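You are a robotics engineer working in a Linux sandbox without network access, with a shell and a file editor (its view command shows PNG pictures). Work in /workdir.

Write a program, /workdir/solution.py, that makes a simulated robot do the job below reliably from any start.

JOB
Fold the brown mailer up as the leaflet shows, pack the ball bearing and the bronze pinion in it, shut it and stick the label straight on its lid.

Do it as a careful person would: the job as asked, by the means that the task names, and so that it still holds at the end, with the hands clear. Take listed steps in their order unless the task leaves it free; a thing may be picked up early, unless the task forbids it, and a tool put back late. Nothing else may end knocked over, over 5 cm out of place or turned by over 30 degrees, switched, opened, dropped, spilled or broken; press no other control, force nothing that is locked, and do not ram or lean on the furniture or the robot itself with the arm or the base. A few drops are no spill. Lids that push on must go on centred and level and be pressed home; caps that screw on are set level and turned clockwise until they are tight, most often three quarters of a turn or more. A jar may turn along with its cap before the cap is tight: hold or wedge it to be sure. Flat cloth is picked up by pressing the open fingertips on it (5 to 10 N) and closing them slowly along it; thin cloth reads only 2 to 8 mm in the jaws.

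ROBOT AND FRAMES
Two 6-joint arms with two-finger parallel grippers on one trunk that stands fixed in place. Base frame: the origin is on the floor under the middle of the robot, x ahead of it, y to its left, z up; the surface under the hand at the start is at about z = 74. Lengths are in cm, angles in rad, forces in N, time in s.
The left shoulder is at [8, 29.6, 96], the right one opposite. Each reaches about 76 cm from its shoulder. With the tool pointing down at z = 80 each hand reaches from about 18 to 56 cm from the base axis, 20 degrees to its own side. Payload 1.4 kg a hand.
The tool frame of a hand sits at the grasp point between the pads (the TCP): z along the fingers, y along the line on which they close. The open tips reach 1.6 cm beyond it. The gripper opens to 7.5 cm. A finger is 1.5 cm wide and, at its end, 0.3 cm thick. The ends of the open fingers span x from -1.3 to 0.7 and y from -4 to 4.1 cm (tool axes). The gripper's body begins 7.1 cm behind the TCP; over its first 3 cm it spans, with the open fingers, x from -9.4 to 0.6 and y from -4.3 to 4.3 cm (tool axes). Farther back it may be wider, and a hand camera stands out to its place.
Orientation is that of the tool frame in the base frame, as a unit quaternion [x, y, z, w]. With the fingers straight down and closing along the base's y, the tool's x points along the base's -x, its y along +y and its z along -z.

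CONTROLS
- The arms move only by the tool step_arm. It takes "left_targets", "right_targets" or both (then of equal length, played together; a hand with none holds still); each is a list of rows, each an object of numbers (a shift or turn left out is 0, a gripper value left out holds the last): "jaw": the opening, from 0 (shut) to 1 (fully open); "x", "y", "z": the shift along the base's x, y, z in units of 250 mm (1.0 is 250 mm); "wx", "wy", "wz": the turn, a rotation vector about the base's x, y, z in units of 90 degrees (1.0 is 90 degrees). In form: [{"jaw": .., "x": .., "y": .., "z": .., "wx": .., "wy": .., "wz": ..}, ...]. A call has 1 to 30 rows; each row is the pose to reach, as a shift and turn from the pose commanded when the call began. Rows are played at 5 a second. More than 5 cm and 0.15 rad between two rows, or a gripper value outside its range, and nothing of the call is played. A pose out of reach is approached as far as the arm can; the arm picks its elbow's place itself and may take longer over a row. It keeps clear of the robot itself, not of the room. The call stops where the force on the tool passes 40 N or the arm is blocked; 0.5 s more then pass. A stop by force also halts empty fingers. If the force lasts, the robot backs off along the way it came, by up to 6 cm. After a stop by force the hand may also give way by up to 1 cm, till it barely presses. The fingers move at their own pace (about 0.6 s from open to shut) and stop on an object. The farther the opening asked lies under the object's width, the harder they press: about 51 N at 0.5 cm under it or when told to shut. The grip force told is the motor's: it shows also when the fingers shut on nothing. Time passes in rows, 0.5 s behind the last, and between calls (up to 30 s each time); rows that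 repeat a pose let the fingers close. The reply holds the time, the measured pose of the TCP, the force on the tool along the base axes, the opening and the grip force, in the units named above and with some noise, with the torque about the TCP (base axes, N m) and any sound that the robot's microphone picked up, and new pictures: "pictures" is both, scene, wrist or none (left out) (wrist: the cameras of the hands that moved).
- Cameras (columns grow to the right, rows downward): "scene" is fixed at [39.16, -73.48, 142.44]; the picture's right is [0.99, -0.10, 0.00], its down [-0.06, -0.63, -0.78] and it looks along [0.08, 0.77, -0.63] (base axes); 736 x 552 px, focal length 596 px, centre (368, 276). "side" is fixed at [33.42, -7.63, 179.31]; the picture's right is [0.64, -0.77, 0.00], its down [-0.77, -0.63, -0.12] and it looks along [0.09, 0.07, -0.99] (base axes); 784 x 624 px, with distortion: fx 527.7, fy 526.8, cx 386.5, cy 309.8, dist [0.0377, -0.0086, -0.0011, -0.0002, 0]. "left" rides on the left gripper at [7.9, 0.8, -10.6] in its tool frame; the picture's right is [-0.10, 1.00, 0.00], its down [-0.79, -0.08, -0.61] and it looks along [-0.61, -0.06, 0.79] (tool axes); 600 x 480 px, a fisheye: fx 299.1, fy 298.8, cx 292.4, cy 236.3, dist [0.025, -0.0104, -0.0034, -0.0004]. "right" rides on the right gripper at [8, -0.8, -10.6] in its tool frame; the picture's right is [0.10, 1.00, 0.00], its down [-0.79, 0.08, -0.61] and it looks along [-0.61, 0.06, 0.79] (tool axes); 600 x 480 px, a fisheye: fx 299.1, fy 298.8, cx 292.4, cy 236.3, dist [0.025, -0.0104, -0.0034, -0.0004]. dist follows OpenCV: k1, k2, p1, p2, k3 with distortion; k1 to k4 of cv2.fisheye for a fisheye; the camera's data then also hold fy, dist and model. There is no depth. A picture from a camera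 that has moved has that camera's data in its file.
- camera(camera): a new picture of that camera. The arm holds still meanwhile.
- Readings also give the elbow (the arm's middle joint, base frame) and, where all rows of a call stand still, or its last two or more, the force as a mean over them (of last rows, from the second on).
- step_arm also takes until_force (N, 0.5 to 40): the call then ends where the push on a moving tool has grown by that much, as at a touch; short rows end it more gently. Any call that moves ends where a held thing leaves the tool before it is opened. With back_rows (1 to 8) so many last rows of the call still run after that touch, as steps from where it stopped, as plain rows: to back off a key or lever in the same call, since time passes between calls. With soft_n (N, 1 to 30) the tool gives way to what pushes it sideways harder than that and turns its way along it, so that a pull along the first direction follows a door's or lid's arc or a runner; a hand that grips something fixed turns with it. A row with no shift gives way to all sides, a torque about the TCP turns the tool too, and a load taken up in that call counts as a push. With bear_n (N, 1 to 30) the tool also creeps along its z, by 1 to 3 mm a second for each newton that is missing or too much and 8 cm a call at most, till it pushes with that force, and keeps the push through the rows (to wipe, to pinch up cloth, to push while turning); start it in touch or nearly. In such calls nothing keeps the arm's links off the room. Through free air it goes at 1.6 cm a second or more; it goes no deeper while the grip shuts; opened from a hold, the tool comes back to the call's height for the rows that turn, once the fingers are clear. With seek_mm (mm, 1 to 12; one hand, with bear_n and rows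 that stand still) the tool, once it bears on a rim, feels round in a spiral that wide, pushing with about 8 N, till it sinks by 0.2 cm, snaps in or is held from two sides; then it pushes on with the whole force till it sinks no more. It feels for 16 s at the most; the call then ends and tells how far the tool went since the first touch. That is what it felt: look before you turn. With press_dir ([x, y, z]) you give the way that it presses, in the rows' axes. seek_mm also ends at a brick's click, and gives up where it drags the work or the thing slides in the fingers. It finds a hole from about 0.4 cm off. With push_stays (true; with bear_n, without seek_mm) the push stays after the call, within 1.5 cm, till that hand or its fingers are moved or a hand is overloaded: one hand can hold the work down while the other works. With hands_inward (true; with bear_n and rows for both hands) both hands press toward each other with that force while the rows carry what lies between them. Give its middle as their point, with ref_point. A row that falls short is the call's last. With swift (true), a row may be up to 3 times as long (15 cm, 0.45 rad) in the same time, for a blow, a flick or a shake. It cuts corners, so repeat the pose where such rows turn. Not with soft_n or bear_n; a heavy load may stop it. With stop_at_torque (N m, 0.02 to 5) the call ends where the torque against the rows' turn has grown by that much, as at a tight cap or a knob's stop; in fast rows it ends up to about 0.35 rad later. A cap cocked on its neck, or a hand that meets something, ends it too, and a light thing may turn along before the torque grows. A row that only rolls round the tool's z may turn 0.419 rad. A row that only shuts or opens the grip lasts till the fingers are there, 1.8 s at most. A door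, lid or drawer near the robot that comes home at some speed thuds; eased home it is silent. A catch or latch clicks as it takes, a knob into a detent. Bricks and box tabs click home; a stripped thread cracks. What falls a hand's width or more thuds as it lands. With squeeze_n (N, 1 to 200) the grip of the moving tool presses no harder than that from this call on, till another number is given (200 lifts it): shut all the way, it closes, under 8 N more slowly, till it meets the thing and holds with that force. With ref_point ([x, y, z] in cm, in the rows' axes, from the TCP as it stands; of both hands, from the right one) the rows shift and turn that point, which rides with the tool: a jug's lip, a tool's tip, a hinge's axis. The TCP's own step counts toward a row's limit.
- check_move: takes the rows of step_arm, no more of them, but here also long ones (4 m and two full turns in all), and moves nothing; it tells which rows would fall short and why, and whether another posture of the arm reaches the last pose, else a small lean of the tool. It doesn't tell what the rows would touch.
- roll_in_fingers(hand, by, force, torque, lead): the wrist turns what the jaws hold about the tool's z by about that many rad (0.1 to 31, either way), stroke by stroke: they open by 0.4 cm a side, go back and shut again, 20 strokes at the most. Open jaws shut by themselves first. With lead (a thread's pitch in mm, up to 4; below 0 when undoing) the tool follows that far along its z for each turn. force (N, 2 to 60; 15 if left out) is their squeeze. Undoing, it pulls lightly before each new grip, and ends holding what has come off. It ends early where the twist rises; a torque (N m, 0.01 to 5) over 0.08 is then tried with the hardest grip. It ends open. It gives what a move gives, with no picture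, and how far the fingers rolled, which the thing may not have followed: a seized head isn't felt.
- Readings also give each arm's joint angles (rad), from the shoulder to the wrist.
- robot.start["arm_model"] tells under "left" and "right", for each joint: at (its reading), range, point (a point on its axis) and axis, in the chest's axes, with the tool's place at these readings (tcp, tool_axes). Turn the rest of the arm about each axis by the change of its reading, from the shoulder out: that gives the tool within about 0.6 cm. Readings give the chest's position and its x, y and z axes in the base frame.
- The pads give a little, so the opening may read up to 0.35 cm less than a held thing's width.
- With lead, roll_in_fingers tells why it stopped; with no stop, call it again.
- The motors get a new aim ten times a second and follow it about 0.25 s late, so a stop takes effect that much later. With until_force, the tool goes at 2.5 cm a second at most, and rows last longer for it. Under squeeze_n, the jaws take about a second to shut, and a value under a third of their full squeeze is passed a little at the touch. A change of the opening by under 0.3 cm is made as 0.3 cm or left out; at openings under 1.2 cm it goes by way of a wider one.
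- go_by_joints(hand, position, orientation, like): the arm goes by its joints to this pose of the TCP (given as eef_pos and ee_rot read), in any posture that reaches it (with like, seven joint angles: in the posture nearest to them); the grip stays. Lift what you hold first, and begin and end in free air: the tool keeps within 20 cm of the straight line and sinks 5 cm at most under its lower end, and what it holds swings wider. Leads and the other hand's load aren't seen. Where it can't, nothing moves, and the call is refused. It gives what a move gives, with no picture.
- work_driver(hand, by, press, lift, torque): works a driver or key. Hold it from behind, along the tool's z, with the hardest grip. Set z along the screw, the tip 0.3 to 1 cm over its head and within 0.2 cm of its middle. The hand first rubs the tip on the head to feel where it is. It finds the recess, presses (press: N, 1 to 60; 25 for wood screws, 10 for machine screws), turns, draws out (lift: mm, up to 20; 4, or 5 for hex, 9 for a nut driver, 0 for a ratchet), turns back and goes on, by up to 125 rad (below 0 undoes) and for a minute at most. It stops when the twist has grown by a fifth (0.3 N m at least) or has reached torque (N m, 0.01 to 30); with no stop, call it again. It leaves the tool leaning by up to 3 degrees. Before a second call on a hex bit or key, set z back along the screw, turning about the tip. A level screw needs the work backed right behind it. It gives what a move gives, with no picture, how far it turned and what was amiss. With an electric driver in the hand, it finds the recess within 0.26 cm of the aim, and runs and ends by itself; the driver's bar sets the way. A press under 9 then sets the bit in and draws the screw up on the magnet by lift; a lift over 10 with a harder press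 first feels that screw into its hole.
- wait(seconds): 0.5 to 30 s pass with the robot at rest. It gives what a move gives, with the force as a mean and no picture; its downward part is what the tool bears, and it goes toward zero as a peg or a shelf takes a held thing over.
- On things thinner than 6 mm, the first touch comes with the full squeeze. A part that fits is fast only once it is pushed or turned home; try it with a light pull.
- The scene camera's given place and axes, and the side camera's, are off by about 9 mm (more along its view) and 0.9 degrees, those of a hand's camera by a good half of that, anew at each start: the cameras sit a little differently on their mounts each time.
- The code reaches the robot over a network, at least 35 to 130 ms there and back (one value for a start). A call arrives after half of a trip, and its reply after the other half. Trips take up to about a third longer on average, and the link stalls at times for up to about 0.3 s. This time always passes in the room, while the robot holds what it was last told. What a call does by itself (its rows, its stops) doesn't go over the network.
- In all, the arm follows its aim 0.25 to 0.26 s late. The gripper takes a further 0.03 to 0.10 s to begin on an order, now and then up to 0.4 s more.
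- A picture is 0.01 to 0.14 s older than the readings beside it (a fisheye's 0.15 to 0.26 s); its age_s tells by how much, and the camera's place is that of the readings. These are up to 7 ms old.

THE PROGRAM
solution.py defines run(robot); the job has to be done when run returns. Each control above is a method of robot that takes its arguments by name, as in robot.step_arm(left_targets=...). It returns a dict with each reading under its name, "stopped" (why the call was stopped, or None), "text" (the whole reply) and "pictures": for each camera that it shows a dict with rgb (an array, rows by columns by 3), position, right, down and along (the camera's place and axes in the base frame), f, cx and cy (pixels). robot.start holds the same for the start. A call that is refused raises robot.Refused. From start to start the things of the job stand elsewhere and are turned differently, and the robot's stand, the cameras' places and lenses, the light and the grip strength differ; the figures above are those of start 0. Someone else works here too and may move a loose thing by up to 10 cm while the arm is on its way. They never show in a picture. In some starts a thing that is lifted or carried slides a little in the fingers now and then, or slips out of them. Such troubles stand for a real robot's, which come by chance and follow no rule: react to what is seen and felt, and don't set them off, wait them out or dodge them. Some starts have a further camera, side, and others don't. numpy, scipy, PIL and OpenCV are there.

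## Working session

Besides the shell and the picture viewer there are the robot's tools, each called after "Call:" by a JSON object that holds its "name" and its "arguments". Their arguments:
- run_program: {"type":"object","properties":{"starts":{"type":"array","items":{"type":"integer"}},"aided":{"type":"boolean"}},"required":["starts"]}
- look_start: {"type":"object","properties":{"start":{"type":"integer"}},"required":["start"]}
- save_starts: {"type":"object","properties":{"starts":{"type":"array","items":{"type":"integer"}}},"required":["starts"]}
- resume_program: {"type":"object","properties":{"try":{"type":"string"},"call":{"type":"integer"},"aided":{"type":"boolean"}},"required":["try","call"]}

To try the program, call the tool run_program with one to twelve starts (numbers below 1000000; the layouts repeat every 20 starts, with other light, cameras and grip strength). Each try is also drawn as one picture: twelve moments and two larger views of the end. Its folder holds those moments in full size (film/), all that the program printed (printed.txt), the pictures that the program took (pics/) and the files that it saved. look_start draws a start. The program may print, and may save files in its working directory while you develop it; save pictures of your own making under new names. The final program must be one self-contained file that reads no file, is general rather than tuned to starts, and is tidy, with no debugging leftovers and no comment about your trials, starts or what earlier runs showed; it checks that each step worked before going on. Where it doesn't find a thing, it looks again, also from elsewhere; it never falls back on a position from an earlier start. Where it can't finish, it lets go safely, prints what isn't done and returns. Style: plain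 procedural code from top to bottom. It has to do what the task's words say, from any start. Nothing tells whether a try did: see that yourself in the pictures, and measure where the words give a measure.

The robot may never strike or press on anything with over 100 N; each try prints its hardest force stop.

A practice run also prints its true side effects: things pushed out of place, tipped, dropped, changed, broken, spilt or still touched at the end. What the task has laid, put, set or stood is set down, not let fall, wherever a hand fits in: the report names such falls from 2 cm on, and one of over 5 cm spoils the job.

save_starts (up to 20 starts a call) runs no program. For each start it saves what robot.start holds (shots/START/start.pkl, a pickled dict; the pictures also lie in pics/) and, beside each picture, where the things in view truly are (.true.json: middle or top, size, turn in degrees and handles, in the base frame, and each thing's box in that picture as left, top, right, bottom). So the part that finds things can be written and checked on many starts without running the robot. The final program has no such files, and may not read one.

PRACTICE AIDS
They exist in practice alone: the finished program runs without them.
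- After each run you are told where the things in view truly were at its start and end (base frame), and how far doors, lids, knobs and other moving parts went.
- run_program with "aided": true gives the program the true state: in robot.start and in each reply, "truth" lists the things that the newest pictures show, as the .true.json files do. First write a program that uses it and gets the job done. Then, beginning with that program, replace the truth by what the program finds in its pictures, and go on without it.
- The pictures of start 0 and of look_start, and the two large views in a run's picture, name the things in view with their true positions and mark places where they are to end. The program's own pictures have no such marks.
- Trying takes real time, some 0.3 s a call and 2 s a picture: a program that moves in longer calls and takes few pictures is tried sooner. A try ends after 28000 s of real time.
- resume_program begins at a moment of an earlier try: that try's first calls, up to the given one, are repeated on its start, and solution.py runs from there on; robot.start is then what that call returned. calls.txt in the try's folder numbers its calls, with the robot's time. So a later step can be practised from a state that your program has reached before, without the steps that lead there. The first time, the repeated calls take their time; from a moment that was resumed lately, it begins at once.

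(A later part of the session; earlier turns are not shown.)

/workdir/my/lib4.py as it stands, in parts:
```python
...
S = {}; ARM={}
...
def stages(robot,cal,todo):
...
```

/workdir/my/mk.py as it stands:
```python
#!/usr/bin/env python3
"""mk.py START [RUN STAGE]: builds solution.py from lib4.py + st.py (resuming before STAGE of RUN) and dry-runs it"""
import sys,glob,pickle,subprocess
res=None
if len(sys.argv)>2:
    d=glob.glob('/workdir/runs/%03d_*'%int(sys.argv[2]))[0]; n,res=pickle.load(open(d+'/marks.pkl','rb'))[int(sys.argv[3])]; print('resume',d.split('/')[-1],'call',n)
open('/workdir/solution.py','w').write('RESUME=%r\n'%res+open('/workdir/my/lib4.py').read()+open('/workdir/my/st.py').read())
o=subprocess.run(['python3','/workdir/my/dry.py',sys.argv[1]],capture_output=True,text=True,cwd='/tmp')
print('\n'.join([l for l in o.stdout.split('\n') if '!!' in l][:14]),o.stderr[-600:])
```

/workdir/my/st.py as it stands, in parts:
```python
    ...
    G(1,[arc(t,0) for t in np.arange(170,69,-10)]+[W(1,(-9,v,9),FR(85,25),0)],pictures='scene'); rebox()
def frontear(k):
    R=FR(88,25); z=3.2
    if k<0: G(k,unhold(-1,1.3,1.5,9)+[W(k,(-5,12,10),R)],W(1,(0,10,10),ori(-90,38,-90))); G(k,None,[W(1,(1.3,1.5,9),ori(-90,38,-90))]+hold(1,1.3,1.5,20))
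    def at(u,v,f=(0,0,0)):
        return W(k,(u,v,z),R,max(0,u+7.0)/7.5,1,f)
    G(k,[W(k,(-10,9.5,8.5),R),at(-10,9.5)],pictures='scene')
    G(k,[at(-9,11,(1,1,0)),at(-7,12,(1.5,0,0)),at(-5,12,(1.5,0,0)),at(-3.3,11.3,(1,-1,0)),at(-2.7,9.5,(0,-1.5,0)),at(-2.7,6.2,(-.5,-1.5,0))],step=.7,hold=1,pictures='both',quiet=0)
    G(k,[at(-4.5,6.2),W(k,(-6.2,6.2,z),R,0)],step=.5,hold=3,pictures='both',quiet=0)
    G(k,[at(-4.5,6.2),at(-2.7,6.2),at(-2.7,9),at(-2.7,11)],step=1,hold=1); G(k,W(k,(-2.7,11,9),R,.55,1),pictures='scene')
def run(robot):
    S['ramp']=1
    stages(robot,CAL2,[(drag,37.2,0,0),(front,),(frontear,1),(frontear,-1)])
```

```bash
cd /workdir/my; cat dry.py; echo ------; cat geo.py; echo -----; cat srch.py; echo -----; cat t9.py; echo ----; cat vis.py; echo ----; cat mont.py; ls ../runs/025_start2 ../start0 ../start0/pics
```

```text
"""dry run of solution.py against a robot that goes exactly where it is told"""
import sys,pickle,json,glob,numpy as np,importlib.util
from scipy.spatial.transform import Rotation as Rot
sys.path.insert(0,'/workdir/my'); import kin,geo
class Fake:
    class Refused(Exception): pass
    def __init__(s,n):
        s.start=pickle.load(open(f'/workdir/shots/{n}/start.pkl','rb')); s.A=kin.load(s.start)
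        s.start['truth']=[t for f in glob.glob(f'/workdir/shots/{n}/pics/*.true.json') for t in json.load(open(f))['things']]
        s.q={h:np.array(s.start[h+'_joint angles'])[kin.J] for h in s.A}; s.t=0; s.jaw={h:1 for h in s.A}
    def put(s,q,j): s.q=dict(q); s.jaw=dict(j)
    def reply(s):
        r={k:v for k,v in s.start.items() if k not in('truth','arm_model')}; r['pictures']={}
        for h in s.A: r[h+'_joint angles']=list(np.insert(s.q[h],2,0))
        return r
    def step_arm(s,**k):
        s.t+=1; hs=[h for h in s.A if h+'_targets' in k]; P0={h:kin.fk(s.A[h],s.q[h]) for h in hs}; last={h:np.zeros(6) for h in hs}; bad={}
        for i in range(len(k[hs[0]+'_targets'])):
            for h in hs:
                row=k[h+'_targets'][i]; s.jaw[h]=row.get('jaw',s.jaw[h])
                x=np.array([row[a] for a in('x','y','z','wx','wy','wz')])*np.r_[[25]*3,[np.pi/2]*3]
                if np.linalg.norm(x[:3]-last[h][:3])>5 or (Rot.from_rotvec(x[3:])*Rot.from_rotvec(last[h][3:]).inv()).magnitude()>.15: print('!! row too long',s.t,x-last[h])
                last[h]=x; s.q[h],e=kin.ik(s.A[h],P0[h][0]+x[:3],Rot.from_rotvec(x[3:]).as_matrix()@P0[h][1],s.q[h])
                if e>.3: bad[h+' range']=(-e,i,np.degrees(s.q[h]).round())
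            if i%2 and i<len(k[hs[0]+'_targets'])-1: continue
            D={h:geo.parts(h,s.q[h],s.jaw[h],s.A[h]) for h in s.A}
            for h in hs:
                x=geo.platform(D[h])
                if x[0]<2.2 and x[0]<bad.get(h+' platform',(9,))[0]: bad[h+' platform']=(round(x[0],1),i,x[1])
                for n,v in D[h].items():
                    if n[0]!='f' and v[:,2].min()<70: bad[h+' table']=(round(v[:,2].min()-74,1),i,n)
            x=geo.between(D['left'],D['right'])
            if x[0]<1.5 and x[0]<bad.get('arms',(9,))[0]: bad['arms']=(round(x[0],1),i,*x[1:])
        for n,v in bad.items(): print('!! call',m.S['calls'],n,*v)
        return s.reply()
    def camera(s,**k): return dict(pictures={},truth=[])
    def wait(s,**k): return s.reply()
spec=importlib.util.spec_from_file_location('sol','/workdir/solution.py'); m=importlib.util.module_from_spec(spec); spec.loader.exec_module(m)
m.dump=lambda:None; m.S['dry']=1
m.run(Fake(int(sys.argv[1])))
------
"""offline clearance model of the arms"""
from kin import *
from scipy.spatial import cKDTree
def boxpts(lo,hi,s=1.0):
    g=np.stack(np.meshgrid(*[np.linspace(a,b,max(2,int(round((b-a)/s))+1)) for a,b in zip(lo,hi)]),-1).reshape(-1,3)
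    return g[((g==lo)|(g==hi)).any(1)]
def cyl(a,b,r,s=1.3):
    a=np.array(a,float);b=np.array(b,float); d=b-a; L=np.linalg.norm(d); d/=L; x=np.cross(d,[.3,.5,.81]); x/=np.linalg.norm(x); y=np.cross(d,x)
    t=np.linspace(0,2*np.pi,int(6.3*r/s)+3)[:-1]; ring=np.cos(t)[:,None]*x+np.sin(t)[:,None]*y
    return np.concatenate([a+d*k+r*ring for k in np.linspace(0,L,int(L/s)+2)]+[e+ring*r*.5 for e in(a,b)])
def finger(jaw,side):
    P=[]
    for z in np.r_[np.arange(1.6,-4.7,-.4),-4.7,-6]:
        x0=np.interp(z,[-6,-4.9,-4.5,-3.4,-1.6,.4,1.6],[-9.4,-9.4,-7.7,-5.7,-3.7,-1.7,-.45]); t=np.interp(z,[-4.7,-3.5,-2,-.5,1.6],[2.75,2.1,1.3,.6,.3])
        for x in np.linspace(x0,.65,int((.65-x0)/.6)+2):
            for y in (0,t): P.append((x,side*(3.75*jaw+y),z))
    return np.array(P)
def tool(h,jaw):
    k=1 if h=='left' else -1
    return dict(fm=finger(jaw,-1),fp=finger(jaw,1),plate=boxpts((-9.4,-4.3,-9.5),(.6,4.3,-6.5)),motor=cyl((-4.4,0,-9),(-4.4,0,-16),3),
      cam=np.r_[boxpts((7.6,.8*k-1.2,-12.9),(10,.8*k+1.2,-10.6)),np.linspace((0,0,-9),(8,.8*k,-11.7),8)])
TOOLS={}
def parts(h,q,jaw=0,a=None):
    p,R,P,X=fk(a or ARMS[h],q); key=(h,round(jaw,1))
    if key not in TOOLS: TOOLS[key]=tool(*key)
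    D={k:v@R.T+p for k,v in TOOLS[key].items()}
    D['j5']=cyl(P[4]-X[4]*3,P[4]+X[4]*3,3); D['w']=cyl(P[3],P[4]-X[4]*4.5,2.5); D['j6']=cyl(P[5],P[5]+X[5]*4,3); D['j4']=cyl(P[3]-X[3]*3,P[3]+X[3]*3,3)
    u=P[3]-P[2]; u/=np.linalg.norm(u); n=np.cross(u,X[2]); n*=np.sign(n[2])
    D['fore']=cyl(P[2]+u*4+n*5,P[3]-u*3,2.8,2)
    return D
def platform(D):
    return min((np.linalg.norm(np.maximum(np.c_[v[:,0]-15,v[:,2]-84],0),axis=1).min(),k) for k,v in D.items())
def between(A,Bb):
    names=np.concatenate([[k]*len(v) for k,v in Bb.items()]); t=cKDTree(np.concatenate(list(Bb.values()))); best=(99,'','')
    for k,v in A.items():
        d,i=t.query(v,distance_upper_bound=12); j=d.argmin()
        if d[j]<best[0]: best=(d[j],k,names[i[j]])
    return best
-----
from geo import *
import vis
def cloud(ang,box=(37,0,0),skip=()):
    T=vis.frames(box,ang); P=[];N=[]
    g=np.stack(np.meshgrid(np.arange(-12,29.1,.6),np.arange(-22,22.1,.6)),-1).reshape(-1,2)
    for i,n in enumerate(vis.NAMES):
        if n in skip: continue
        q=np.r_[g[vis.inside(vis.PANELS[n][3],g)],vis.PTS[vis.OWN==i]]; P.append(np.c_[q,0*q[:,0]]@T[n][0].T+T[n][1]); N+=[n]*len(q)
    return cKDTree(np.concatenate(P)),np.array(N)
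MIR=np.diag([1.,-1,1]); TIP=np.array([.1,0,1.6])
def place(h,p,R,jaw=0,side=0,x0=37):
    p=np.array(p,float)-R[:,1]*side*3.75*jaw
    if h=='right': p,R=MIR@p,MIR@R@MIR
    p=p+[x0,0,74]; a=ARMS[h]; q0=a['at'].copy(); q0[0]=.7 if h=='left' else -.7; q0[5]=0; q0[4]=1.57
    q,e=ik(a,p-R@TIP,R,q0)
    return q,e,parts(h,q,jaw,a)
def clear(D,C,fingers=None):
    out=[]
    for k,v in D.items():
        if k in('fm','fp'):
            if fingers is None: continue
            v=v[np.linalg.norm(v-v[:6].mean(0),axis=1)>fingers]
        d,i=C[0].query(v,distance_upper_bound=8); j=d.argmin(); out.append((min(d[j],8),k+'-'+(C[1][i[j]] if d[j]<8 else '')))
        if k not in('fm','fp'): out.append((np.where(v[:,0]>27,v[:,2]-74,9).min(),k+'-table'))
    x=platform(D); out.append((x[0]-1.5,x[1]+'-platform'))
    return min(out)
def rate(R,steps,fingers=None):
    """steps: (p,jaw,side,cloud,other parts or None), for the left hand"""
    w=(9,'')
    for p,jaw,side,C,O in steps:
        q,e,D=place('left',p,R,jaw,side); m=np.degrees(np.abs(q-ARMS['left']['rng'].T).min())
        if e>.1: return (-1,'reach')
        w=min(w,clear(D,C,fingers),(m/4,'joint'))
        if O is not None: x=between(D,O); w=min(w,(x[0]-.5,x[1]+'-other '+x[2]))
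        if w[0]<.5: break
    return w
def search(steps,az,tilt,roll,n=6,fingers=None,ok=lambda R:True):
    res=sorted(((rate(ori(a,t,r),steps,fingers),a,t,r) for a in az for t in tilt for r in roll if ok(ori(a,t,r))),reverse=True)
    for w,*o in res[:n]: print(o,round(w[0],1),w[1])
def cs(t): return np.cos(np.radians(t)),np.sin(np.radians(t))
-----
from srch import *
A=dict(F=86,lfe=-36,rfe=-36)
print('holder on base, lid up'); C=cloud({**A,'B':103})
search([((0,1,.3),0,0,C,None)],range(-90,1,15),(20,30,40),range(-90,91,30),fingers=4)
print('pinch F'); C=cloud({**A,'F':88,'B':75})
for phi in (10,20,30):
  for s in (1,-1): print(phi,s,rate(ori(0,2,90*s)@ry(-phi*s),[((-6,1,3),.6,0,C,None)]))
print('lid pusher')
O=place('right',(0,1,.3),ori(-45,35,30))[2]
st=[((5.9+18.3*cs(t)[0]+1.2*cs(t)[1],5.5,18.3*cs(t)[1]-1.2*cs(t)[0]),0,0,cloud({**A,'B':t}),O) for t in (13,45,75,103)]
search(st,range(-100,-44,15),(40,50,60,70),(-90,-45,0,45,90))
----
import cv2,numpy as np,pickle
from kin import *
TABLE=74.0; CARD=0.28
def mirror(p): return [(u,-v) for u,v in p[::-1]]
def both(p): return p+mirror(p)
def make_panels():
    P={'base':(None,None,None,both([(-5.9,9.33),(5.9,9.33)])),
       'F':('base',(-5.9,0),(0,1),both([(-11.0,0.01),(-11.3,.8),(-12.0,1.15),(-12.0,9),(-5.9,9)])),
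       'B':('base',(5.9,0),(0,-1),both([(5.9,9),(11.96,9)])),
       'LID':('B',(11.96,0),(0,-1),both([(11.96,8.23),(23.4,8.23)])),
       'tuck':('LID',(23.4,0),(0,-1),both([(23.4,7.7),(26.7,7.7),(27.8,7.4),(28.6,6.6),(28.9,5.5)]))}
    side={'fe':('F',9,[(-11.8,9),(-11.6,12),(-10.2,14.3),(-6.2,14.3),(-6.2,9)]),
          'be':('B',9,[(6.2,9),(6.2,14.3),(10.2,14.3),(11.6,12),(11.8,9)]),
          'o':('base',9.33,[(-6,9.33),(-6,15.44),(6,15.44),(6,9.33)]),
          't':('*o',15.44,[(-5.65,15.44),(-5.65,16.11),(5.65,16.11),(5.65,15.44)]),
          'i':('*t',16.11,[(-5.65,16.11),(-5.3,22.0),(5.3,22.0),(5.65,16.11)]),
          'w':('LID',8.23,[(12.3,8.23),(12.9,9.8),(14.3,11.4),(17.1,13.4),(21.1,13.4),(22.8,8.23)])}
    for s,k in (('l',1),('r',-1)):
        for n,(par,v,poly) in side.items():
            P[s+n]=(par.replace('*',s),(0,k*v),(k,0),poly if k>0 else mirror(poly))
    return P
PANELS=make_panels(); NAMES=list(PANELS)
def frames(box,ang):
    """panel -> (R,t) taking flat coords (mid-plane z=0) to the world"""
    T={'base':(rz(box[2]),np.array([box[0],box[1],TABLE+CARD/2]))}
    for n,(par,pt,ax,_) in PANELS.items():
        if par:
            R,t=T[par]; H=rot((*ax,0),np.radians(ang.get(n,0))); p=np.array([*pt,0.])
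            T[n]=(R@H,t+R@(p-H@p))
    return T
def camera(pic):
    c=dict(pic); c['R']=Rot.from_matrix(np.array([pic['right'],pic['down'],pic['along']]).T).as_matrix(); c['p']=np.array(pic['position'],float); return c
def project(c,P):
    d=(P-c['p'])@c['R']; x,y,z=d[...,0],d[...,1],d[...,2]
    if c.get('model')=='fisheye':
        r=np.maximum(np.hypot(x,y),1e-9); t=np.arctan2(r,z); k=c['dist']; s=t*(1+k[0]*t**2+k[1]*t**4+k[2]*t**6+k[3]*t**8)/r; s=np.where(t<1.25,s,1e3); x=x*s;y=y*s
    else:
        x=x/z;y=y/z
        if 'dist' in c:
            k=c['dist']; r2=x*x+y*y; s=1+k[0]*r2+k[1]*r2*r2+k[4]*r2**3
            x,y=x*s+2*k[2]*x*y+k[3]*(r2+2*x*x),y*s+k[2]*(r2+2*y*y)+2*k[3]*x*y
    return np.stack([c['cx']+c['f']*x,c['cy']+c.get('fy',c['f'])*y],-1)
def inside(poly,q):
    a=np.array(poly); b=np.roll(a,-1,0); x=q[...,0,None]; y=q[...,1,None]
    return (((a[:,1]>y)!=(b[:,1]>y))&(x<a[:,0]+(y-a[:,1])*(b[:,0]-a[:,0])/(b[:,1]-a[:,1]+1e-12))).sum(-1)%2==1
def outline(step=0.5):
    pts=[];nrm=[];own=[];seg=[]
    for n,(_,_,_,poly) in PANELS.items():
        a=np.array(poly,float)
        for k,(p,q) in enumerate(zip(a,np.roll(a,-1,0))):
            L=np.linalg.norm(q-p); m=int(round(L/step))
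            for i in range(m): pts.append(p+(q-p)*(i+.5)/m); nrm.append(np.array([-(q-p)[1],(q-p)[0]])/L); own.append(NAMES.index(n)); seg.append(k)
    return np.array(pts),np.array(nrm),np.array(own),np.array(seg)
PTS,NRM,OWN,SEG=outline()
FREE=~np.any([inside(p[3],PTS+NRM*d) for p in PANELS.values() for d in (.05,.5)],0)
def sample(im,q): 
    q=np.asarray(q,'f4'); return cv2.remap(im,q.reshape(len(q),-1,2),None,cv2.INTER_LINEAR).reshape(q.shape[:-1]+im.shape[2:])
def fit_flat(pic,box,verbose=False,reach=(30,20,12,8,5,3,3,2,2),c=None):
    c=c or camera(pic); im=cv2.GaussianBlur(pic['rgb'].astype('f4'),(0,0),.8)
    rg=(im[...,0]-im[...,1])/(im[...,0]+im[...,1]+20); gb=(im[...,1]-im[...,2])/(im[...,1]+im[...,2]+20)
    R,t=frames(box,{})['base']; k=np.where(FREE)[0]
    P=np.c_[PTS[k],np.full(len(k),CARD/2)]@R.T+t; N=np.c_[NRM[k],np.zeros(len(k))]@R.T; D=np.cross(N,[0,0,1])
    for r in reach:
        q=project(c,P); d=project(c,P+.01*D)-q; n=np.c_[-d[:,1],d[:,0]]; n/=np.linalg.norm(n,axis=1)[:,None]+1e-12
        n*=np.sign(((project(c,P+.01*N)-q)*n).sum(1))[:,None]
        s=np.arange(-r-6,r+6.1,.5); Q=q[:,None]+s[:,None]*n[:,None]
        red=np.log(sample(im[...,0].copy(),Q)+15); h=sample(rg,Q); lum=sample(im[...,1].copy(),Q)
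        g=(red[:,10:-14]-red[:,14:-10]); ok=(h[:,6:-18]>.02)&(np.minimum(h[:,24:],h[:,20:-4])<-.03)&(lum[:,6:-18]>70)
        sc=np.where(ok,g,0)*np.exp(-.5*(s[12:-12]/r)**2); j=sc.argmax(1); i=np.arange(len(j)); good=(sc[i,j]>.08)&(j>0)&(j<g.shape[1]-1)
        j=np.clip(j,1,g.shape[1]-2); den=g[i,j-1]-2*g[i,j]+g[i,j+1]; e=s[12:-12][j]+np.clip(.25*(g[i,j-1]-g[i,j+1])/np.minimum(den,-1e-6),-.5,.5)
        G=np.stack([((project(c,P+.01*a)-q)*n).sum(1)/.01 for a in np.eye(3)],1)
        Jm=-np.c_[G,np.cross(P-c['p'],G)]; x=np.zeros(6)
        for _ in range(6):
            res=e-Jm@x; w=good/(1+(res/max(r/5,.5))**2)
            x=np.linalg.solve((Jm.T*w)@Jm+np.diag([3,3,3,300,300,300.])*r/5,(Jm.T*w)@e)
        c['p']=c['p']+x[:3]; c['R']=Rot.from_rotvec(x[3:]).as_matrix()@c['R']
    res=e-Jm@x; good&=np.abs(res)<4
    return c,dict(n=good.sum(),rms=np.median(np.abs(res[good])) if good.any() else 9,k=k[good],cm=(res/((G*N).sum(1)))[good],q=(q+e[:,None]*n)[good],w=((G*N).sum(1))[good])
def draw(pic,c,box,ang={},col=(255,0,0),sc=1):
    o=cv2.resize(pic['rgb'][...,::-1].copy(),None,fx=sc,fy=sc,interpolation=cv2.INTER_CUBIC); T=frames(box,ang)
    for i,n in enumerate(NAMES):
        for q in project(c,np.c_[PTS[OWN==i],np.full((OWN==i).sum(),CARD/2)]@T[n][0].T+T[n][1]):
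            if abs(q).max()<2000: cv2.circle(o,tuple(np.round(((q+.5)*sc-.5)*16).astype(int)),12,col,-1,cv2.LINE_AA,4)
    return o
----
#!/usr/bin/env python3
"""mont.py RUN CAM [sel] [cols] [scale] [crop x0,y0,x1,y1] [gamma] -> my/a.png ; RUN = number or 'last'; CAM regex; sel python slice or list"""
import sys,glob,os,re,cv2,numpy as np
out='/workdir/my/a.png'
if os.path.exists(out): os.remove(out)
a=sys.argv[1:]+[None]*7
runs=sorted(glob.glob('/workdir/runs/*'),key=lambda p:int(os.path.basename(p).split('_')[0]))
run=runs[int(a[0].replace('last','-1'))] if a[0][0] in 'l-' else [r for r in runs if int(os.path.basename(r).split('_')[0])==int(a[0])][0]
if a[1]=='film': fs=sorted(glob.glob(run+'/film/*.png'))
elif a[1].startswith('own'): fs=sorted(f for f in glob.glob(run+'/**/*.jpg',recursive=True) if re.search(a[1][3:],os.path.basename(f)))
else: fs=sorted(f for f in glob.glob(run+'/pics/*.png') if re.search(a[1],os.path.basename(f)))
print(run,len(fs))
if a[2] and a[2]!='-':
    fs=eval('fs[%s]'%a[2]) if ':' in a[2] else [fs[int(k)] for k in a[2].split(',')]
cols=int(a[3] or 3); sc=float(a[4] or 1); g=float(a[6] or 1)
ims=[]
for f in fs:
    im=cv2.imread(f)
    if re.search('pics/.*(left|right)',f): im=im[::-1,::-1].copy()
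    if a[5] and a[5]!='-':
        x0,y0,x1,y1=map(int,a[5].split(',')); im=im[y0:y1,x0:x1]
    im=cv2.resize(im,None,fx=sc,fy=sc,interpolation=cv2.INTER_CUBIC if sc>1 else cv2.INTER_AREA)
    im=(255*(im/255.)**g).astype(np.uint8)
    cv2.putText(im,os.path.basename(f)[:-4],(4,16),0,.5,(0,255,255),1); ims.append(im)
H=max(i.shape[0] for i in ims); W=max(i.shape[1] for i in ims)
M=np.zeros((H*((len(ims)+cols-1)//cols),W*cols,3),np.uint8)
for k,im in enumerate(ims): M[k//cols*H:k//cols*H+im.shape[0],k%cols*W:k%cols*W+im.shape[1]]=im
cv2.imwrite(out,M); print(M.shape)
../runs/025_start2:
calls.txt
film
film.png
log.pkl
marks.pkl
pics
printed.txt
solution.py

../start0:
pics

../start0/pics:
000_left.json
000_left.png
000_right.json
000_right.png
000_scene.json
000_scene.png
000_side.json
000_side.png
```

View /workdir/start0/pics/000_scene.png

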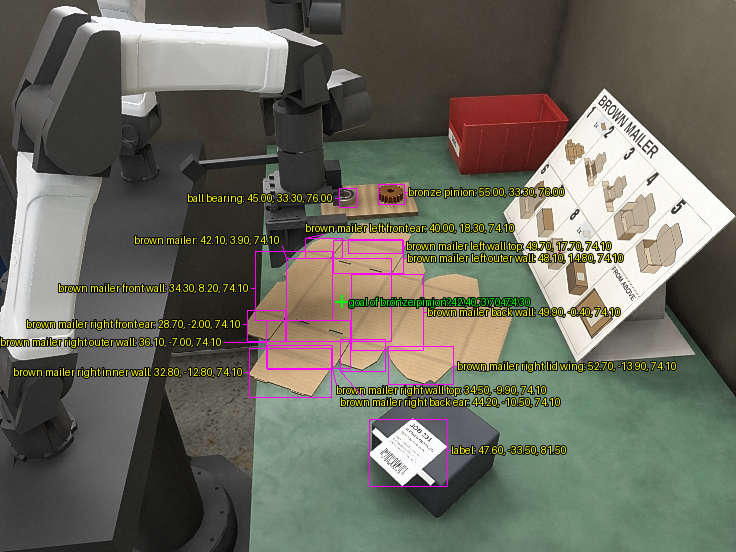

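View /workdir/runs/025_start2/film.png

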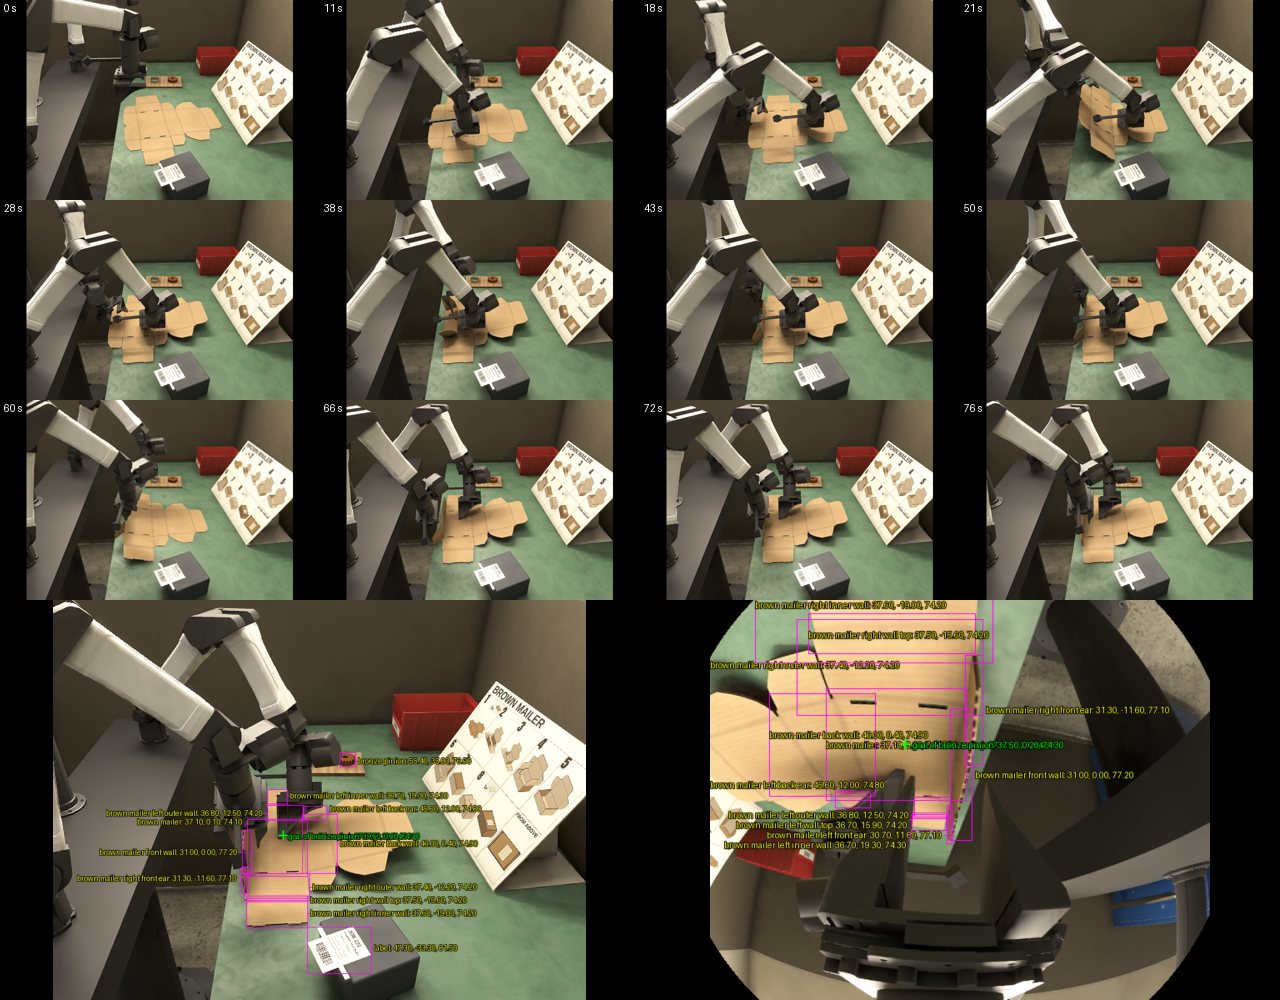

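```bash
cd /workdir; cat runs/025_start2/printed.txt; cat runs/025_start2/calls.txt | cut -c1-150; cat my/kin.py
```

```text
   TRUE [43.0, -0.7, 74.1] 7 t0 
== 0 drag 37.2 0 0 @ 0
   TRUE [37.0, 0.0, 74.2] 2 t0 
== 1 front @ 6
9 l [-2.4  4.5 12.7] got [-2.3  4.6 12.7] F [-1.8, 0.1, -2.0] 7.5
   TRUE [38.7, 0.1, 78.2] 1 t43 B=43 F=6 ro=2 lo=2 
   TRUE [37.2, 0.1, 75.5] 1 t13 B=13 F=1 lo=2 ro=2 
   TRUE [37.0, 0.1, 74.1] 1 t0 F=4 B=13 ro=1 lo=1 
14 l [2.6 4.5 1.1] got [1.4 4.6 1.7] F [-1.7, 2.7, 23.7] 7.5
   TRUE [37.0, 0.1, 74.1] 1 t0 F=159 lfe=-68 B=13 rfe=-68 
   TRUE [37.0, 0.1, 74.1] 1 t0 B=13 F=85 lfe=-36 rfe=-36 
== 2 frontear 1 @ 15
   TRUE [37.0, 0.1, 74.1] 1 t0 lfe=-36 B=13 F=85 rfe=-36 
17 l [-4.8  6.2  3.1] got [-7.4 10.4  2.5] F [-5.0, 12.3, 8.4] 4.26
   TRUE [37.1, 0.1, 74.2] 1 t1 lfe=14 F=107 B=13 lo=-2 lt=2 ro=1 rfe=-35 
18 l [-6.2  6.2  3.2] got [-6.4  6.6  3.1] F [1.2, -0.5, -0.4]
   TRUE [37.1, 0.1, 74.1] 1 t0 lfe=1 F=94 B=13 ro=1 lt=1 rfe=-35 
   TRUE [37.1, 0.1, 74.1] 1 t0 lfe=1 B=13 F=85 ro=1 lt=1 rfe=-35 
== 3 frontear -1 @ 20
   TRUE [37.1, 0.1, 74.1] 1 t0 rfe=-35 F=85 B=13 lfe=1 lt=1 
25 r [-4.8 -6.2  3.1] got [ -7.2 -10.6   2.5] F [-4.6, -13.3, 9.0] 4.26
   TRUE [37.1, 0.1, 74.3] 1 t1 rfe=14 F=108 ro=-3 B=13 rt=3 lo=1 lfe=1 lt=1 
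26 r [-6.2 -6.2  3.2] got [-6.3 -6.7  3.1] F [1.2, -0.3, -0.7]
   TRUE [37.1, 0.2, 74.1] 1 t0 rfe=1 F=94 B=13 lo=1 lfe=1 rt=1 lt=1 
   TRUE [37.1, 0.1, 74.1] 1 t0 rfe=1 F=86 B=13 lfe=1 rt=1 lt=1 
1 4.0 s step_arm
2 5.0 s step_arm
3 6.2 s step_arm
4 9.8 s step_arm
5 11.0 s step_arm
6 12.0 s step_arm
7 15.9 s step_arm
8 17.9 s step_arm
9 20.7 s step_arm
10 23.5 s step_arm
11 27.5 s step_arm
12 34.2 s step_arm
13 36.6 s step_arm
14 38.0 s step_arm
15 42.0 s step_arm
16 43.4 s step_arm
17 48.0 s step_arm
18 49.8 s step_arm
19 52.1 s step_arm
20 53.6 s step_arm
21 60.2 s step_arm
22 61.4 s step_arm
23 64.2 s step_arm
24 65.6 s step_arm
25 70.2 s step_arm
26 72.0 s step_arm
27 74.2 s step_arm
28 75.7 s step_arm
import numpy as np, pickle
from scipy.spatial.transform import Rotation as Rot
np.set_printoptions(precision=2, suppress=True, linewidth=200)
DOWN = np.diag([-1.0, 1.0, -1.0])
def rot(a, t):
    K = np.array([[0,-a[2],a[1]],[a[2],0,-a[0]],[-a[1],a[0],0]])
    return np.eye(3)+np.sin(t)*K+(1-np.cos(t))*K@K
def rz(d): return rot((0,0,1),np.radians(d))
def ry(d): return rot((0,1,0),np.radians(d))
def rx(d): return rot((1,0,0),np.radians(d))
def ori(az, tilt, roll=0): return rz(az)@ry(-tilt)@DOWN@rz(roll)
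J=[0,1,3,4,5,6]
def load(start):
    A={}
    for h in ('left','right'):
        m=start['arm_model'][h]; c=np.array(start['chest position'])
        ax=np.array(m['axis'])[J]; ax/=np.linalg.norm(ax,axis=1)[:,None]
        A[h]=dict(at=np.array(m['at'])[J],rng=np.array(m['range'])[J],pt=np.array(m['point'])[J]+c,ax=ax,tcp=np.array(m['tcp'])+c,R=Rot.from_matrix(np.array(m['tool_axes']).T).as_matrix())
    return A
def fk(a,q):
    R=np.eye(3); t=np.zeros(3); P=[];X=[]
    for i in range(6):
        P.append(R@a['pt'][i]+t); X.append(R@a['ax'][i])
        Ri=rot(a['ax'][i],q[i]-a['at'][i]); t=t+R@(a['pt'][i]-Ri@a['pt'][i]); R=R@Ri
    return R@a['tcp']+t, R@a['R'], np.array(P), np.array(X)
def ik(a,p,R,q0=None,it=60):
    q=a['at'].copy() if q0 is None else np.array(q0,float)
    for _ in range(it):
        pp,RR,P,X=fk(a,q)
        e=np.r_[p-pp,20*Rot.from_matrix(R@RR.T).as_rotvec()]
        if np.linalg.norm(e)<1e-2: break
        Jm=np.vstack([np.cross(X,pp-P).T,20*X.T])
        d=np.linalg.solve(Jm.T@Jm+1.0*np.eye(6),Jm.T@e); d*=min(1,.4/np.abs(d).max())
        q=np.clip(q+d,a['rng'][:,0],a['rng'][:,1])
    return q,np.linalg.norm(e)
ARMS=load(pickle.load(open('/workdir/shots/0/start.pkl','rb')))
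```

```bash
cd /workdir/my; cp st.py st_025.py; python3 - <<'E'
s=open('st.py').read()
i=s.index('def frontear')
s=s[:i]+'''def run(robot):
    S['ramp']=1; m=[-.5,1.4,-1.5,2.4,0,0]
    stages(robot,dict(left=m,right=m),[(drag,37.2,0,0),(front,)])
'''
open('st.py','w').write(s)
E
for s in 2 7 16; do python3 mk.py $s; done
```

```text
 
 
 
```

Call:
{"name": "run_program", "arguments": {"starts": [22,7,16], "aided": true}}

```text
start 22: the program ran to its end; ended at 41 s after 15 calls; force stops 0; side effects: rp box is still touched; picture: runs/026_start22/film.png
truly, at the start (base frame, cm): brown mailer middle [43.0, -0.7, 74.1], turned -83.0 degrees; ball bearing middle [45.4, 35.4, 76.0], turned -93.0 degrees; brown mailer inside top [43.4, -0.7, 74.3], turned -83.0 degrees; bronze pinion middle [55.4, 34.9, 76.0], turned -93.0 degrees; label middle [47.3, -33.3, 81.5], turned -70.0 degrees; brown mailer right front ear middle [35.6, -13.3, 74.1], turned to -0.0 degrees (shut 90.0, open 0.0); brown mailer left front ear middle [32.9, 9.8, 74.1], turned to -0.0 degrees (shut 90.0, open 0.0); brown mailer front wall middle [34.1, -1.8, 74.1], turned to 0.0 degrees (shut 90.0, open 0.0); brown mailer left wall top middle [41.1, 15.0, 74.1], turned to 0.0 degrees (shut 90.0, open 0.0); brown mailer left inner wall middle [40.8, 18.3, 74.1], turned to 0.0 degrees (shut 90.0, open 0.0); brown mailer left outer wall middle [41.5, 11.6, 74.1], turned to -0.0 degrees (shut 90.0, open 0.0); brown mailer right outer wall middle [44.4, -13.0, 74.1], turned to -0.0 degrees (shut 90.0, open 0.0); brown mailer right wall top middle [44.8, -16.4, 74.1], turned to 0.0 degrees (shut 90.0, open 0.0); brown mailer right inner wall middle [45.2, -19.7, 74.1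], turned to 0.0 degrees (shut 90.0, open 0.0); brown mailer left back ear middle [50.4, 11.8, 74.1], turned to 0.0 degrees (shut 90.0, open 0.0); brown mailer right back ear middle [53.1, -11.2, 74.1], turned to 0.0 degrees (shut 90.0, open 0.0)
truly, at the end (base frame, cm): brown mailer middle [37.5, -0.1, 74.1], turned -88.0 degrees; ball bearing middle [45.4, 35.4, 76.0], turned -93.0 degrees; brown mailer inside top [37.9, -0.1, 74.3], turned -88.0 degrees; bronze pinion middle [55.4, 34.9, 76.0], turned -93.0 degrees; label middle [47.3, -33.3, 81.5], turned -70.0 degrees; brown mailer back wall middle [46.4, 0.1, 74.9], turned to 13.4 degrees (shut 90.0, open 0.0); brown mailer front wall middle [31.5, -0.3, 77.2], turned to 87.3 degrees (shut 90.0, open 0.0); brown mailer left front ear middle [29.6, 10.7, 77.0], turned to -38.3 degrees (shut 90.0, open 0.0); brown mailer right outer wall middle [37.8, -12.5, 74.2], turned to 0.1 degrees (shut 90.0, open 0.0); brown mailer right back ear middle [46.6, -11.5, 74.8], turned to 0.0 degrees (shut 90.0, open 0.0); brown mailer right front ear middle [30.1, -11.3, 77.0], turned to -38.3 degrees (shut 90.0, open 0.0); brown mailer right wall top middle [37.9, -15.9, 74.2], turned to 0.0 degrees (shut 90.0, open 0.0); brown mailer left outer wall middle [37.2, 12.3, 74.2], turned to 0.1 degrees (shut 90.0, open 0.0); brown mailer left back ear middle [45.9, 11.7, 74.8], turned to 0.0 degrees (shut 90.0, open 0.0); brown mailer lid middle [54.9, 0.4, 76.9], turned to -0.0 degrees (shut 90.0, open 0.0); brown mailer right inner wall middle [38.0, -19.2, 74.2], turned to -0.0 degrees (shut 90.0, open 0.0)
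truly, parts that move: brown mailer right front ear turns from 90 (shut) to 0 (open) degrees: -0 at the start, -77.8 to -0 on the way, -38.3 at the end; brown mailer left front ear turns from 90 (shut) to 0 (open) degrees: -0 at the start, -77.8 to -0 on the way, -38.3 at the end; brown mailer front wall turns from 90 (shut) to 0 (open) degrees: 0 at the start, 0 to 161.2 on the way, 87.3 at the end; brown mailer left wall top turns from 90 (shut) to 0 (open) degrees: 0 at the start, 0 to 0 on the way, 0 at the end; brown mailer left inner wall turns from 90 (shut) to 0 (open) degrees: 0 at the start, 0 to 0 on the way, 0 at the end; brown mailer left outer wall turns from 90 (shut) to 0 (open) degrees: -0 at the start, -0 to 1.9 on the way, 0.1 at the end; brown mailer right outer wall turns from 90 (shut) to 0 (open) degrees: -0 at the start, -0 to 2 on the way, 0.1 at the end; brown mailer right wall top turns from 90 (shut) to 0 (open) degrees: 0 at the start, 0 to 0 on the way, 0 at the end
   TRUE [43.0, -0.7, 74.1] 7 t0 
== 0 drag 37.2 0 0 @ 0
   TRUE [37.5, -0.2, 74.1] 2 t0 
== 1 front @ 6
9 l [-2.4  4.5 12.7] got [-2.2  4.7 12.6] F [-1.1, 0.7, -1.0] 7.5
   TRUE [39.2, 0.0, 78.3] 2 t44 B=44 F=6 ro=2 lo=2 
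   TRUE [37.7, -0.1, 75.5] 2 t13 B=13 F=1 lo=2 ro=2 
   TRUE [37.5, -0.1, 74.1] 2 t0 F=5 B=13 ro=1 lo=1 
14 l [2.6 4.5 1.1] got [1.5 4.5 1.9] F [-3.5, 3.0, 23.0] 7.5
   TRUE [37.5, -0.1, 74.1] 2 t0 F=161 lfe=-78 B=13 rfe=-78 
   TRUE [37.5, -0.1, 74.1] 2 t0 B=13 F=87 lfe=-38 rfe=-38

start 7: the program ran to its end; ended at 42 s after 15 calls; force stops 0; side effects: rp box is still touched; picture: runs/026_start7/film.png
truly, at the start (base frame, cm): brown mailer middle [44.5, 2.5, 74.1], turned -85.0 degrees; ball bearing middle [45.0, 35.5, 76.0], turned -90.0 degrees; brown mailer inside top [44.9, 2.6, 74.3], turned -85.0 degrees; bronze pinion middle [55.0, 35.5, 76.0], turned -90.0 degrees; label middle [50.0, -26.7, 81.5], turned -120.0 degrees; brown mailer right front ear middle [36.8, -9.8, 74.1], turned to -0.0 degrees (shut 90.0, open 0.0); brown mailer front wall middle [35.6, 1.7, 74.1], turned to 0.0 degrees (shut 90.0, open 0.0); brown mailer right outer wall middle [45.7, -9.8, 74.1], turned to -0.0 degrees (shut 90.0, open 0.0); brown mailer left front ear middle [34.6, 13.3, 74.1], turned to -0.0 degrees (shut 90.0, open 0.0); brown mailer right wall top middle [46.0, -13.2, 74.1], turned to 0.0 degrees (shut 90.0, open 0.0); brown mailer left inner wall middle [42.7, 21.6, 74.1], turned to 0.0 degrees (shut 90.0, open 0.0); brown mailer left wall top middle [43.0, 18.3, 74.1], turned to 0.0 degrees (shut 90.0, open 0.0); brown mailer right inner wall middle [46.3, -16.5, 74.1], turned to 0.0 degrees (shut 90.0, open 0.0); brown mailer left outer wall middle [43.3, 14.9, 74.1], turned to -0.0 degrees (shut 90.0, open 0.0); brown mailer right back ear middle [54.4, -8.2, 74.1], turned to 0.0 degrees (shut 90.0, open 0.0); parts board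 middle [50.0, 35.5, 74.6], turned -90.0 degrees
truly, at the end (base frame, cm): brown mailer middle [37.3, 0.6, 74.1], turned -88.0 degrees; ball bearing middle [45.0, 35.5, 76.0], turned -90.0 degrees; brown mailer inside top [37.7, 0.7, 74.3], turned -88.0 degrees; bronze pinion middle [55.0, 35.5, 76.0], turned -90.0 degrees; label middle [50.0, -26.7, 81.5], turned -120.0 degrees; brown mailer back wall middle [46.2, 1.0, 74.8], turned to 11.9 degrees (shut 90.0, open 0.0); brown mailer front wall middle [31.2, 0.4, 77.2], turned to 86.4 degrees (shut 90.0, open 0.0); brown mailer left front ear middle [29.2, 11.4, 77.0], turned to -36.5 degrees (shut 90.0, open 0.0); brown mailer right outer wall middle [37.9, -11.7, 74.2], turned to 0.1 degrees (shut 90.0, open 0.0); brown mailer right back ear middle [46.6, -10.6, 74.8], turned to 0.0 degrees (shut 90.0, open 0.0); brown mailer right front ear middle [30.2, -10.8, 77.0], turned to -36.5 degrees (shut 90.0, open 0.0); brown mailer right wall top middle [38.0, -15.1, 74.2], turned to 0.0 degrees (shut 90.0, open 0.0); brown mailer left outer wall middle [36.8, 13.0, 74.2], turned to 0.1 degrees (shut 90.0, open 0.0); brown mailer left back ear middle [45.6, 12.6, 74.8], turned to 0.0 degrees (shut 90.0, open 0.0); brown mailer lid middle [54.8, 1.4, 76.6], turned to -0.1 degrees (shut 90.0, open 0.0); brown mailer right inner wall middle [38.2, -18.5, 74.2], turned to 0.0 degrees (shut 90.0, open 0.0)
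truly, parts that move: brown mailer right front ear turns from 90 (shut) to 0 (open) degrees: -0 at the start, -75 to -0 on the way, -36.5 at the end; brown mailer front wall turns from 90 (shut) to 0 (open) degrees: 0 at the start, 0 to 160.5 on the way, 86.4 at the end; brown mailer right outer wall turns from 90 (shut) to 0 (open) degrees: -0 at the start, -0 to 2.1 on the way, 0.1 at the end; brown mailer left front ear turns from 90 (shut) to 0 (open) degrees: -0 at the start, -75 to -0 on the way, -36.5 at the end; brown mailer right wall top turns from 90 (shut) to 0 (open) degrees: 0 at the start, 0 to 0 on the way, 0 at the end; brown mailer left inner wall turns from 90 (shut) to 0 (open) degrees: 0 at the start, 0 to 0 on the way, 0 at the end; brown mailer left wall top turns from 90 (shut) to 0 (open) degrees: 0 at the start, 0 to 0 on the way, 0 at the end; brown mailer right inner wall turns from 90 (shut) to 0 (open) degrees: 0 at the start, 0 to 0 on the way, 0 at the end
   TRUE [44.5, 2.5, 74.1] 5 t0 
== 0 drag 37.2 0 0 @ 0
   TRUE [37.2, 0.5, 74.2] 3 t0 
== 1 front @ 6
9 l [-2.4  4.5 12.7] got [-2.3  4.9 12.8] F [-2.6, 0.1, -0.6] 7.5
   TRUE [39.0, 0.7, 78.3] 3 t44 B=44 F=6 ro=2 lo=1 
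   TRUE [37.4, 0.6, 75.3] 3 t11 B=11 F=1 lo=2 ro=2 
   TRUE [37.3, 0.6, 74.1] 3 t0 F=6 B=12 ro=1 lo=1 
14 l [2.6 4.5 1.1] got [1.2 4.4 1.8] F [-2.7, 3.1, 21.7] 7.5
   TRUE [37.3, 0.6, 74.1] 2 t0 F=160 lfe=-75 B=12 rfe=-75 
   TRUE [37.3, 0.6, 74.1] 2 t0 B=12 F=86 lfe=-36 rfe=-36

start 16: the program ran to its end; ended at 42 s after 15 calls; force stops 0; side effects: rp box is still touched; picture: runs/026_start16/film.png
truly, at the start (base frame, cm): brown mailer middle [42.6, 3.3, 74.1], turned -94.0 degrees; ball bearing middle [45.0, 33.8, 76.0], turned -92.0 degrees; brown mailer inside top [43.0, 3.3, 74.3], turned -94.0 degrees; bronze pinion middle [55.0, 33.5, 76.0], turned -92.0 degrees; label middle [47.9, -30.0, 81.5], turned -58.0 degrees; brown mailer right front ear middle [33.0, -7.7, 74.1], turned to -0.0 degrees (shut 90.0, open 0.0); brown mailer front wall middle [33.7, 3.9, 74.1], turned to 0.0 degrees (shut 90.0, open 0.0); brown mailer right outer wall middle [41.8, -9.1, 74.1], turned to -0.0 degrees (shut 90.0, open 0.0); brown mailer right wall top middle [41.6, -12.4, 74.1], turned to 0.0 degrees (shut 90.0, open 0.0); brown mailer right inner wall middle [41.3, -15.8, 74.1], turned to 0.0 degrees (shut 90.0, open 0.0); brown mailer left front ear middle [34.6, 15.5, 74.1], turned to -0.0 degrees (shut 90.0, open 0.0); brown mailer right back ear middle [50.6, -8.9, 74.1], turned to 0.0 degrees (shut 90.0, open 0.0); brown mailer back wall middle [51.6, 2.7, 74.1], turned to -0.0 degrees (shut 90.0, open 0.0); brown mailer left outer wall middle [43.4, 15.7, 74.1], turned to -0.0 degrees (shut 90.0, open 0.0); brown mailer left wall top middle [43.7, 19.1, 74.1], turned to 0.0 degrees (shut 90.0, open 0.0); label feeder middle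 [51.8, -27.6, 77.7], turned -58.0 degrees
truly, at the end (base frame, cm): brown mailer middle [37.5, 0.5, 74.1], turned -91.0 degrees; ball bearing middle [45.0, 33.8, 76.0], turned -92.0 degrees; brown mailer inside top [37.9, 0.5, 74.3], turned -91.0 degrees; bronze pinion middle [55.0, 33.5, 76.0], turned -92.0 degrees; label middle [47.9, -30.0, 81.5], turned -58.0 degrees; brown mailer front wall middle [31.4, 0.6, 77.2], turned to 87.2 degrees (shut 90.0, open 0.0); brown mailer back wall middle [46.4, 0.3, 74.8], turned to 12.5 degrees (shut 90.0, open 0.0); brown mailer left front ear middle [30.0, 11.6, 77.0], turned to -38.0 degrees (shut 90.0, open 0.0); brown mailer right outer wall middle [37.3, -11.9, 74.2], turned to 0.1 degrees (shut 90.0, open 0.0); brown mailer right back ear middle [46.0, -11.3, 74.8], turned to 0.0 degrees (shut 90.0, open 0.0); brown mailer right front ear middle [29.6, -10.5, 77.0], turned to -38.0 degrees (shut 90.0, open 0.0); brown mailer right wall top middle [37.2, -15.3, 74.2], turned to 0.0 degrees (shut 90.0, open 0.0); brown mailer left outer wall middle [37.6, 12.9, 74.2], turned to 0.1 degrees (shut 90.0, open 0.0); brown mailer left back ear middle [46.4, 11.9, 74.8], turned to 0.0 degrees (shut 90.0, open 0.0); brown mailer lid middle [54.9, 0.2, 76.7], turned to 0.3 degrees (shut 90.0, open 0.0); brown mailer right inner wall middle [37.2, -18.7, 74.2], turned to 0.0 degrees (shut 90.0, open 0.0)
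truly, parts that move: brown mailer right front ear turns from 90 (shut) to 0 (open) degrees: -0 at the start, -77.3 to -0 on the way, -38 at the end; brown mailer front wall turns from 90 (shut) to 0 (open) degrees: 0 at the start, 0 to 161 on the way, 87.2 at the end; brown mailer right outer wall turns from 90 (shut) to 0 (open) degrees: -0 at the start, -0 to 2.5 on the way, 0.1 at the end; brown mailer right wall top turns from 90 (shut) to 0 (open) degrees: 0 at the start, 0 to 0 on the way, 0 at the end; brown mailer right inner wall turns from 90 (shut) to 0 (open) degrees: 0 at the start, 0 to 0 on the way, 0 at the end; brown mailer left front ear turns from 90 (shut) to 0 (open) degrees: -0 at the start, -77.3 to -0 on the way, -38 at the end; brown mailer right back ear turns from 90 (shut) to 0 (open) degrees: 0 at the start, 0 to 0 on the way, 0 at the end; brown mailer back wall turns from 90 (shut) to 0 (open) degrees: -0 at the start, -0 to 43.5 on the way, 12.5 at the end
   TRUE [42.6, 3.3, 74.1] -4 t0 
== 0 drag 37.2 0 0 @ 0
   TRUE [37.4, 0.4, 74.2] -1 t0 
== 1 front @ 6
9 l [-2.4  4.5 12.7] got [-2.2  4.5 12.9] F [-2.3, -1.2, -1.4] 7.5
   TRUE [39.2, 0.4, 78.3] -1 t44 B=44 F=5 ro=2 lo=2 
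   TRUE [37.6, 0.4, 75.4] -1 t12 B=12 F=1 lo=2 ro=2 
   TRUE [37.5, 0.5, 74.1] -1 t0 F=1 B=12 ro=1 lo=1 
14 l [2.6 4.5 1.1] got [1.7 4.5 2. ] F [-2.3, 2.4, 22.3] 7.5
   TRUE [37.5, 0.5, 74.1] -1 t0 F=161 lfe=-77 B=12 rfe=-77 
   TRUE [37.5, 0.5, 74.1] -1 t0 F=87 B=12 lfe=-38 rfe=-38
```

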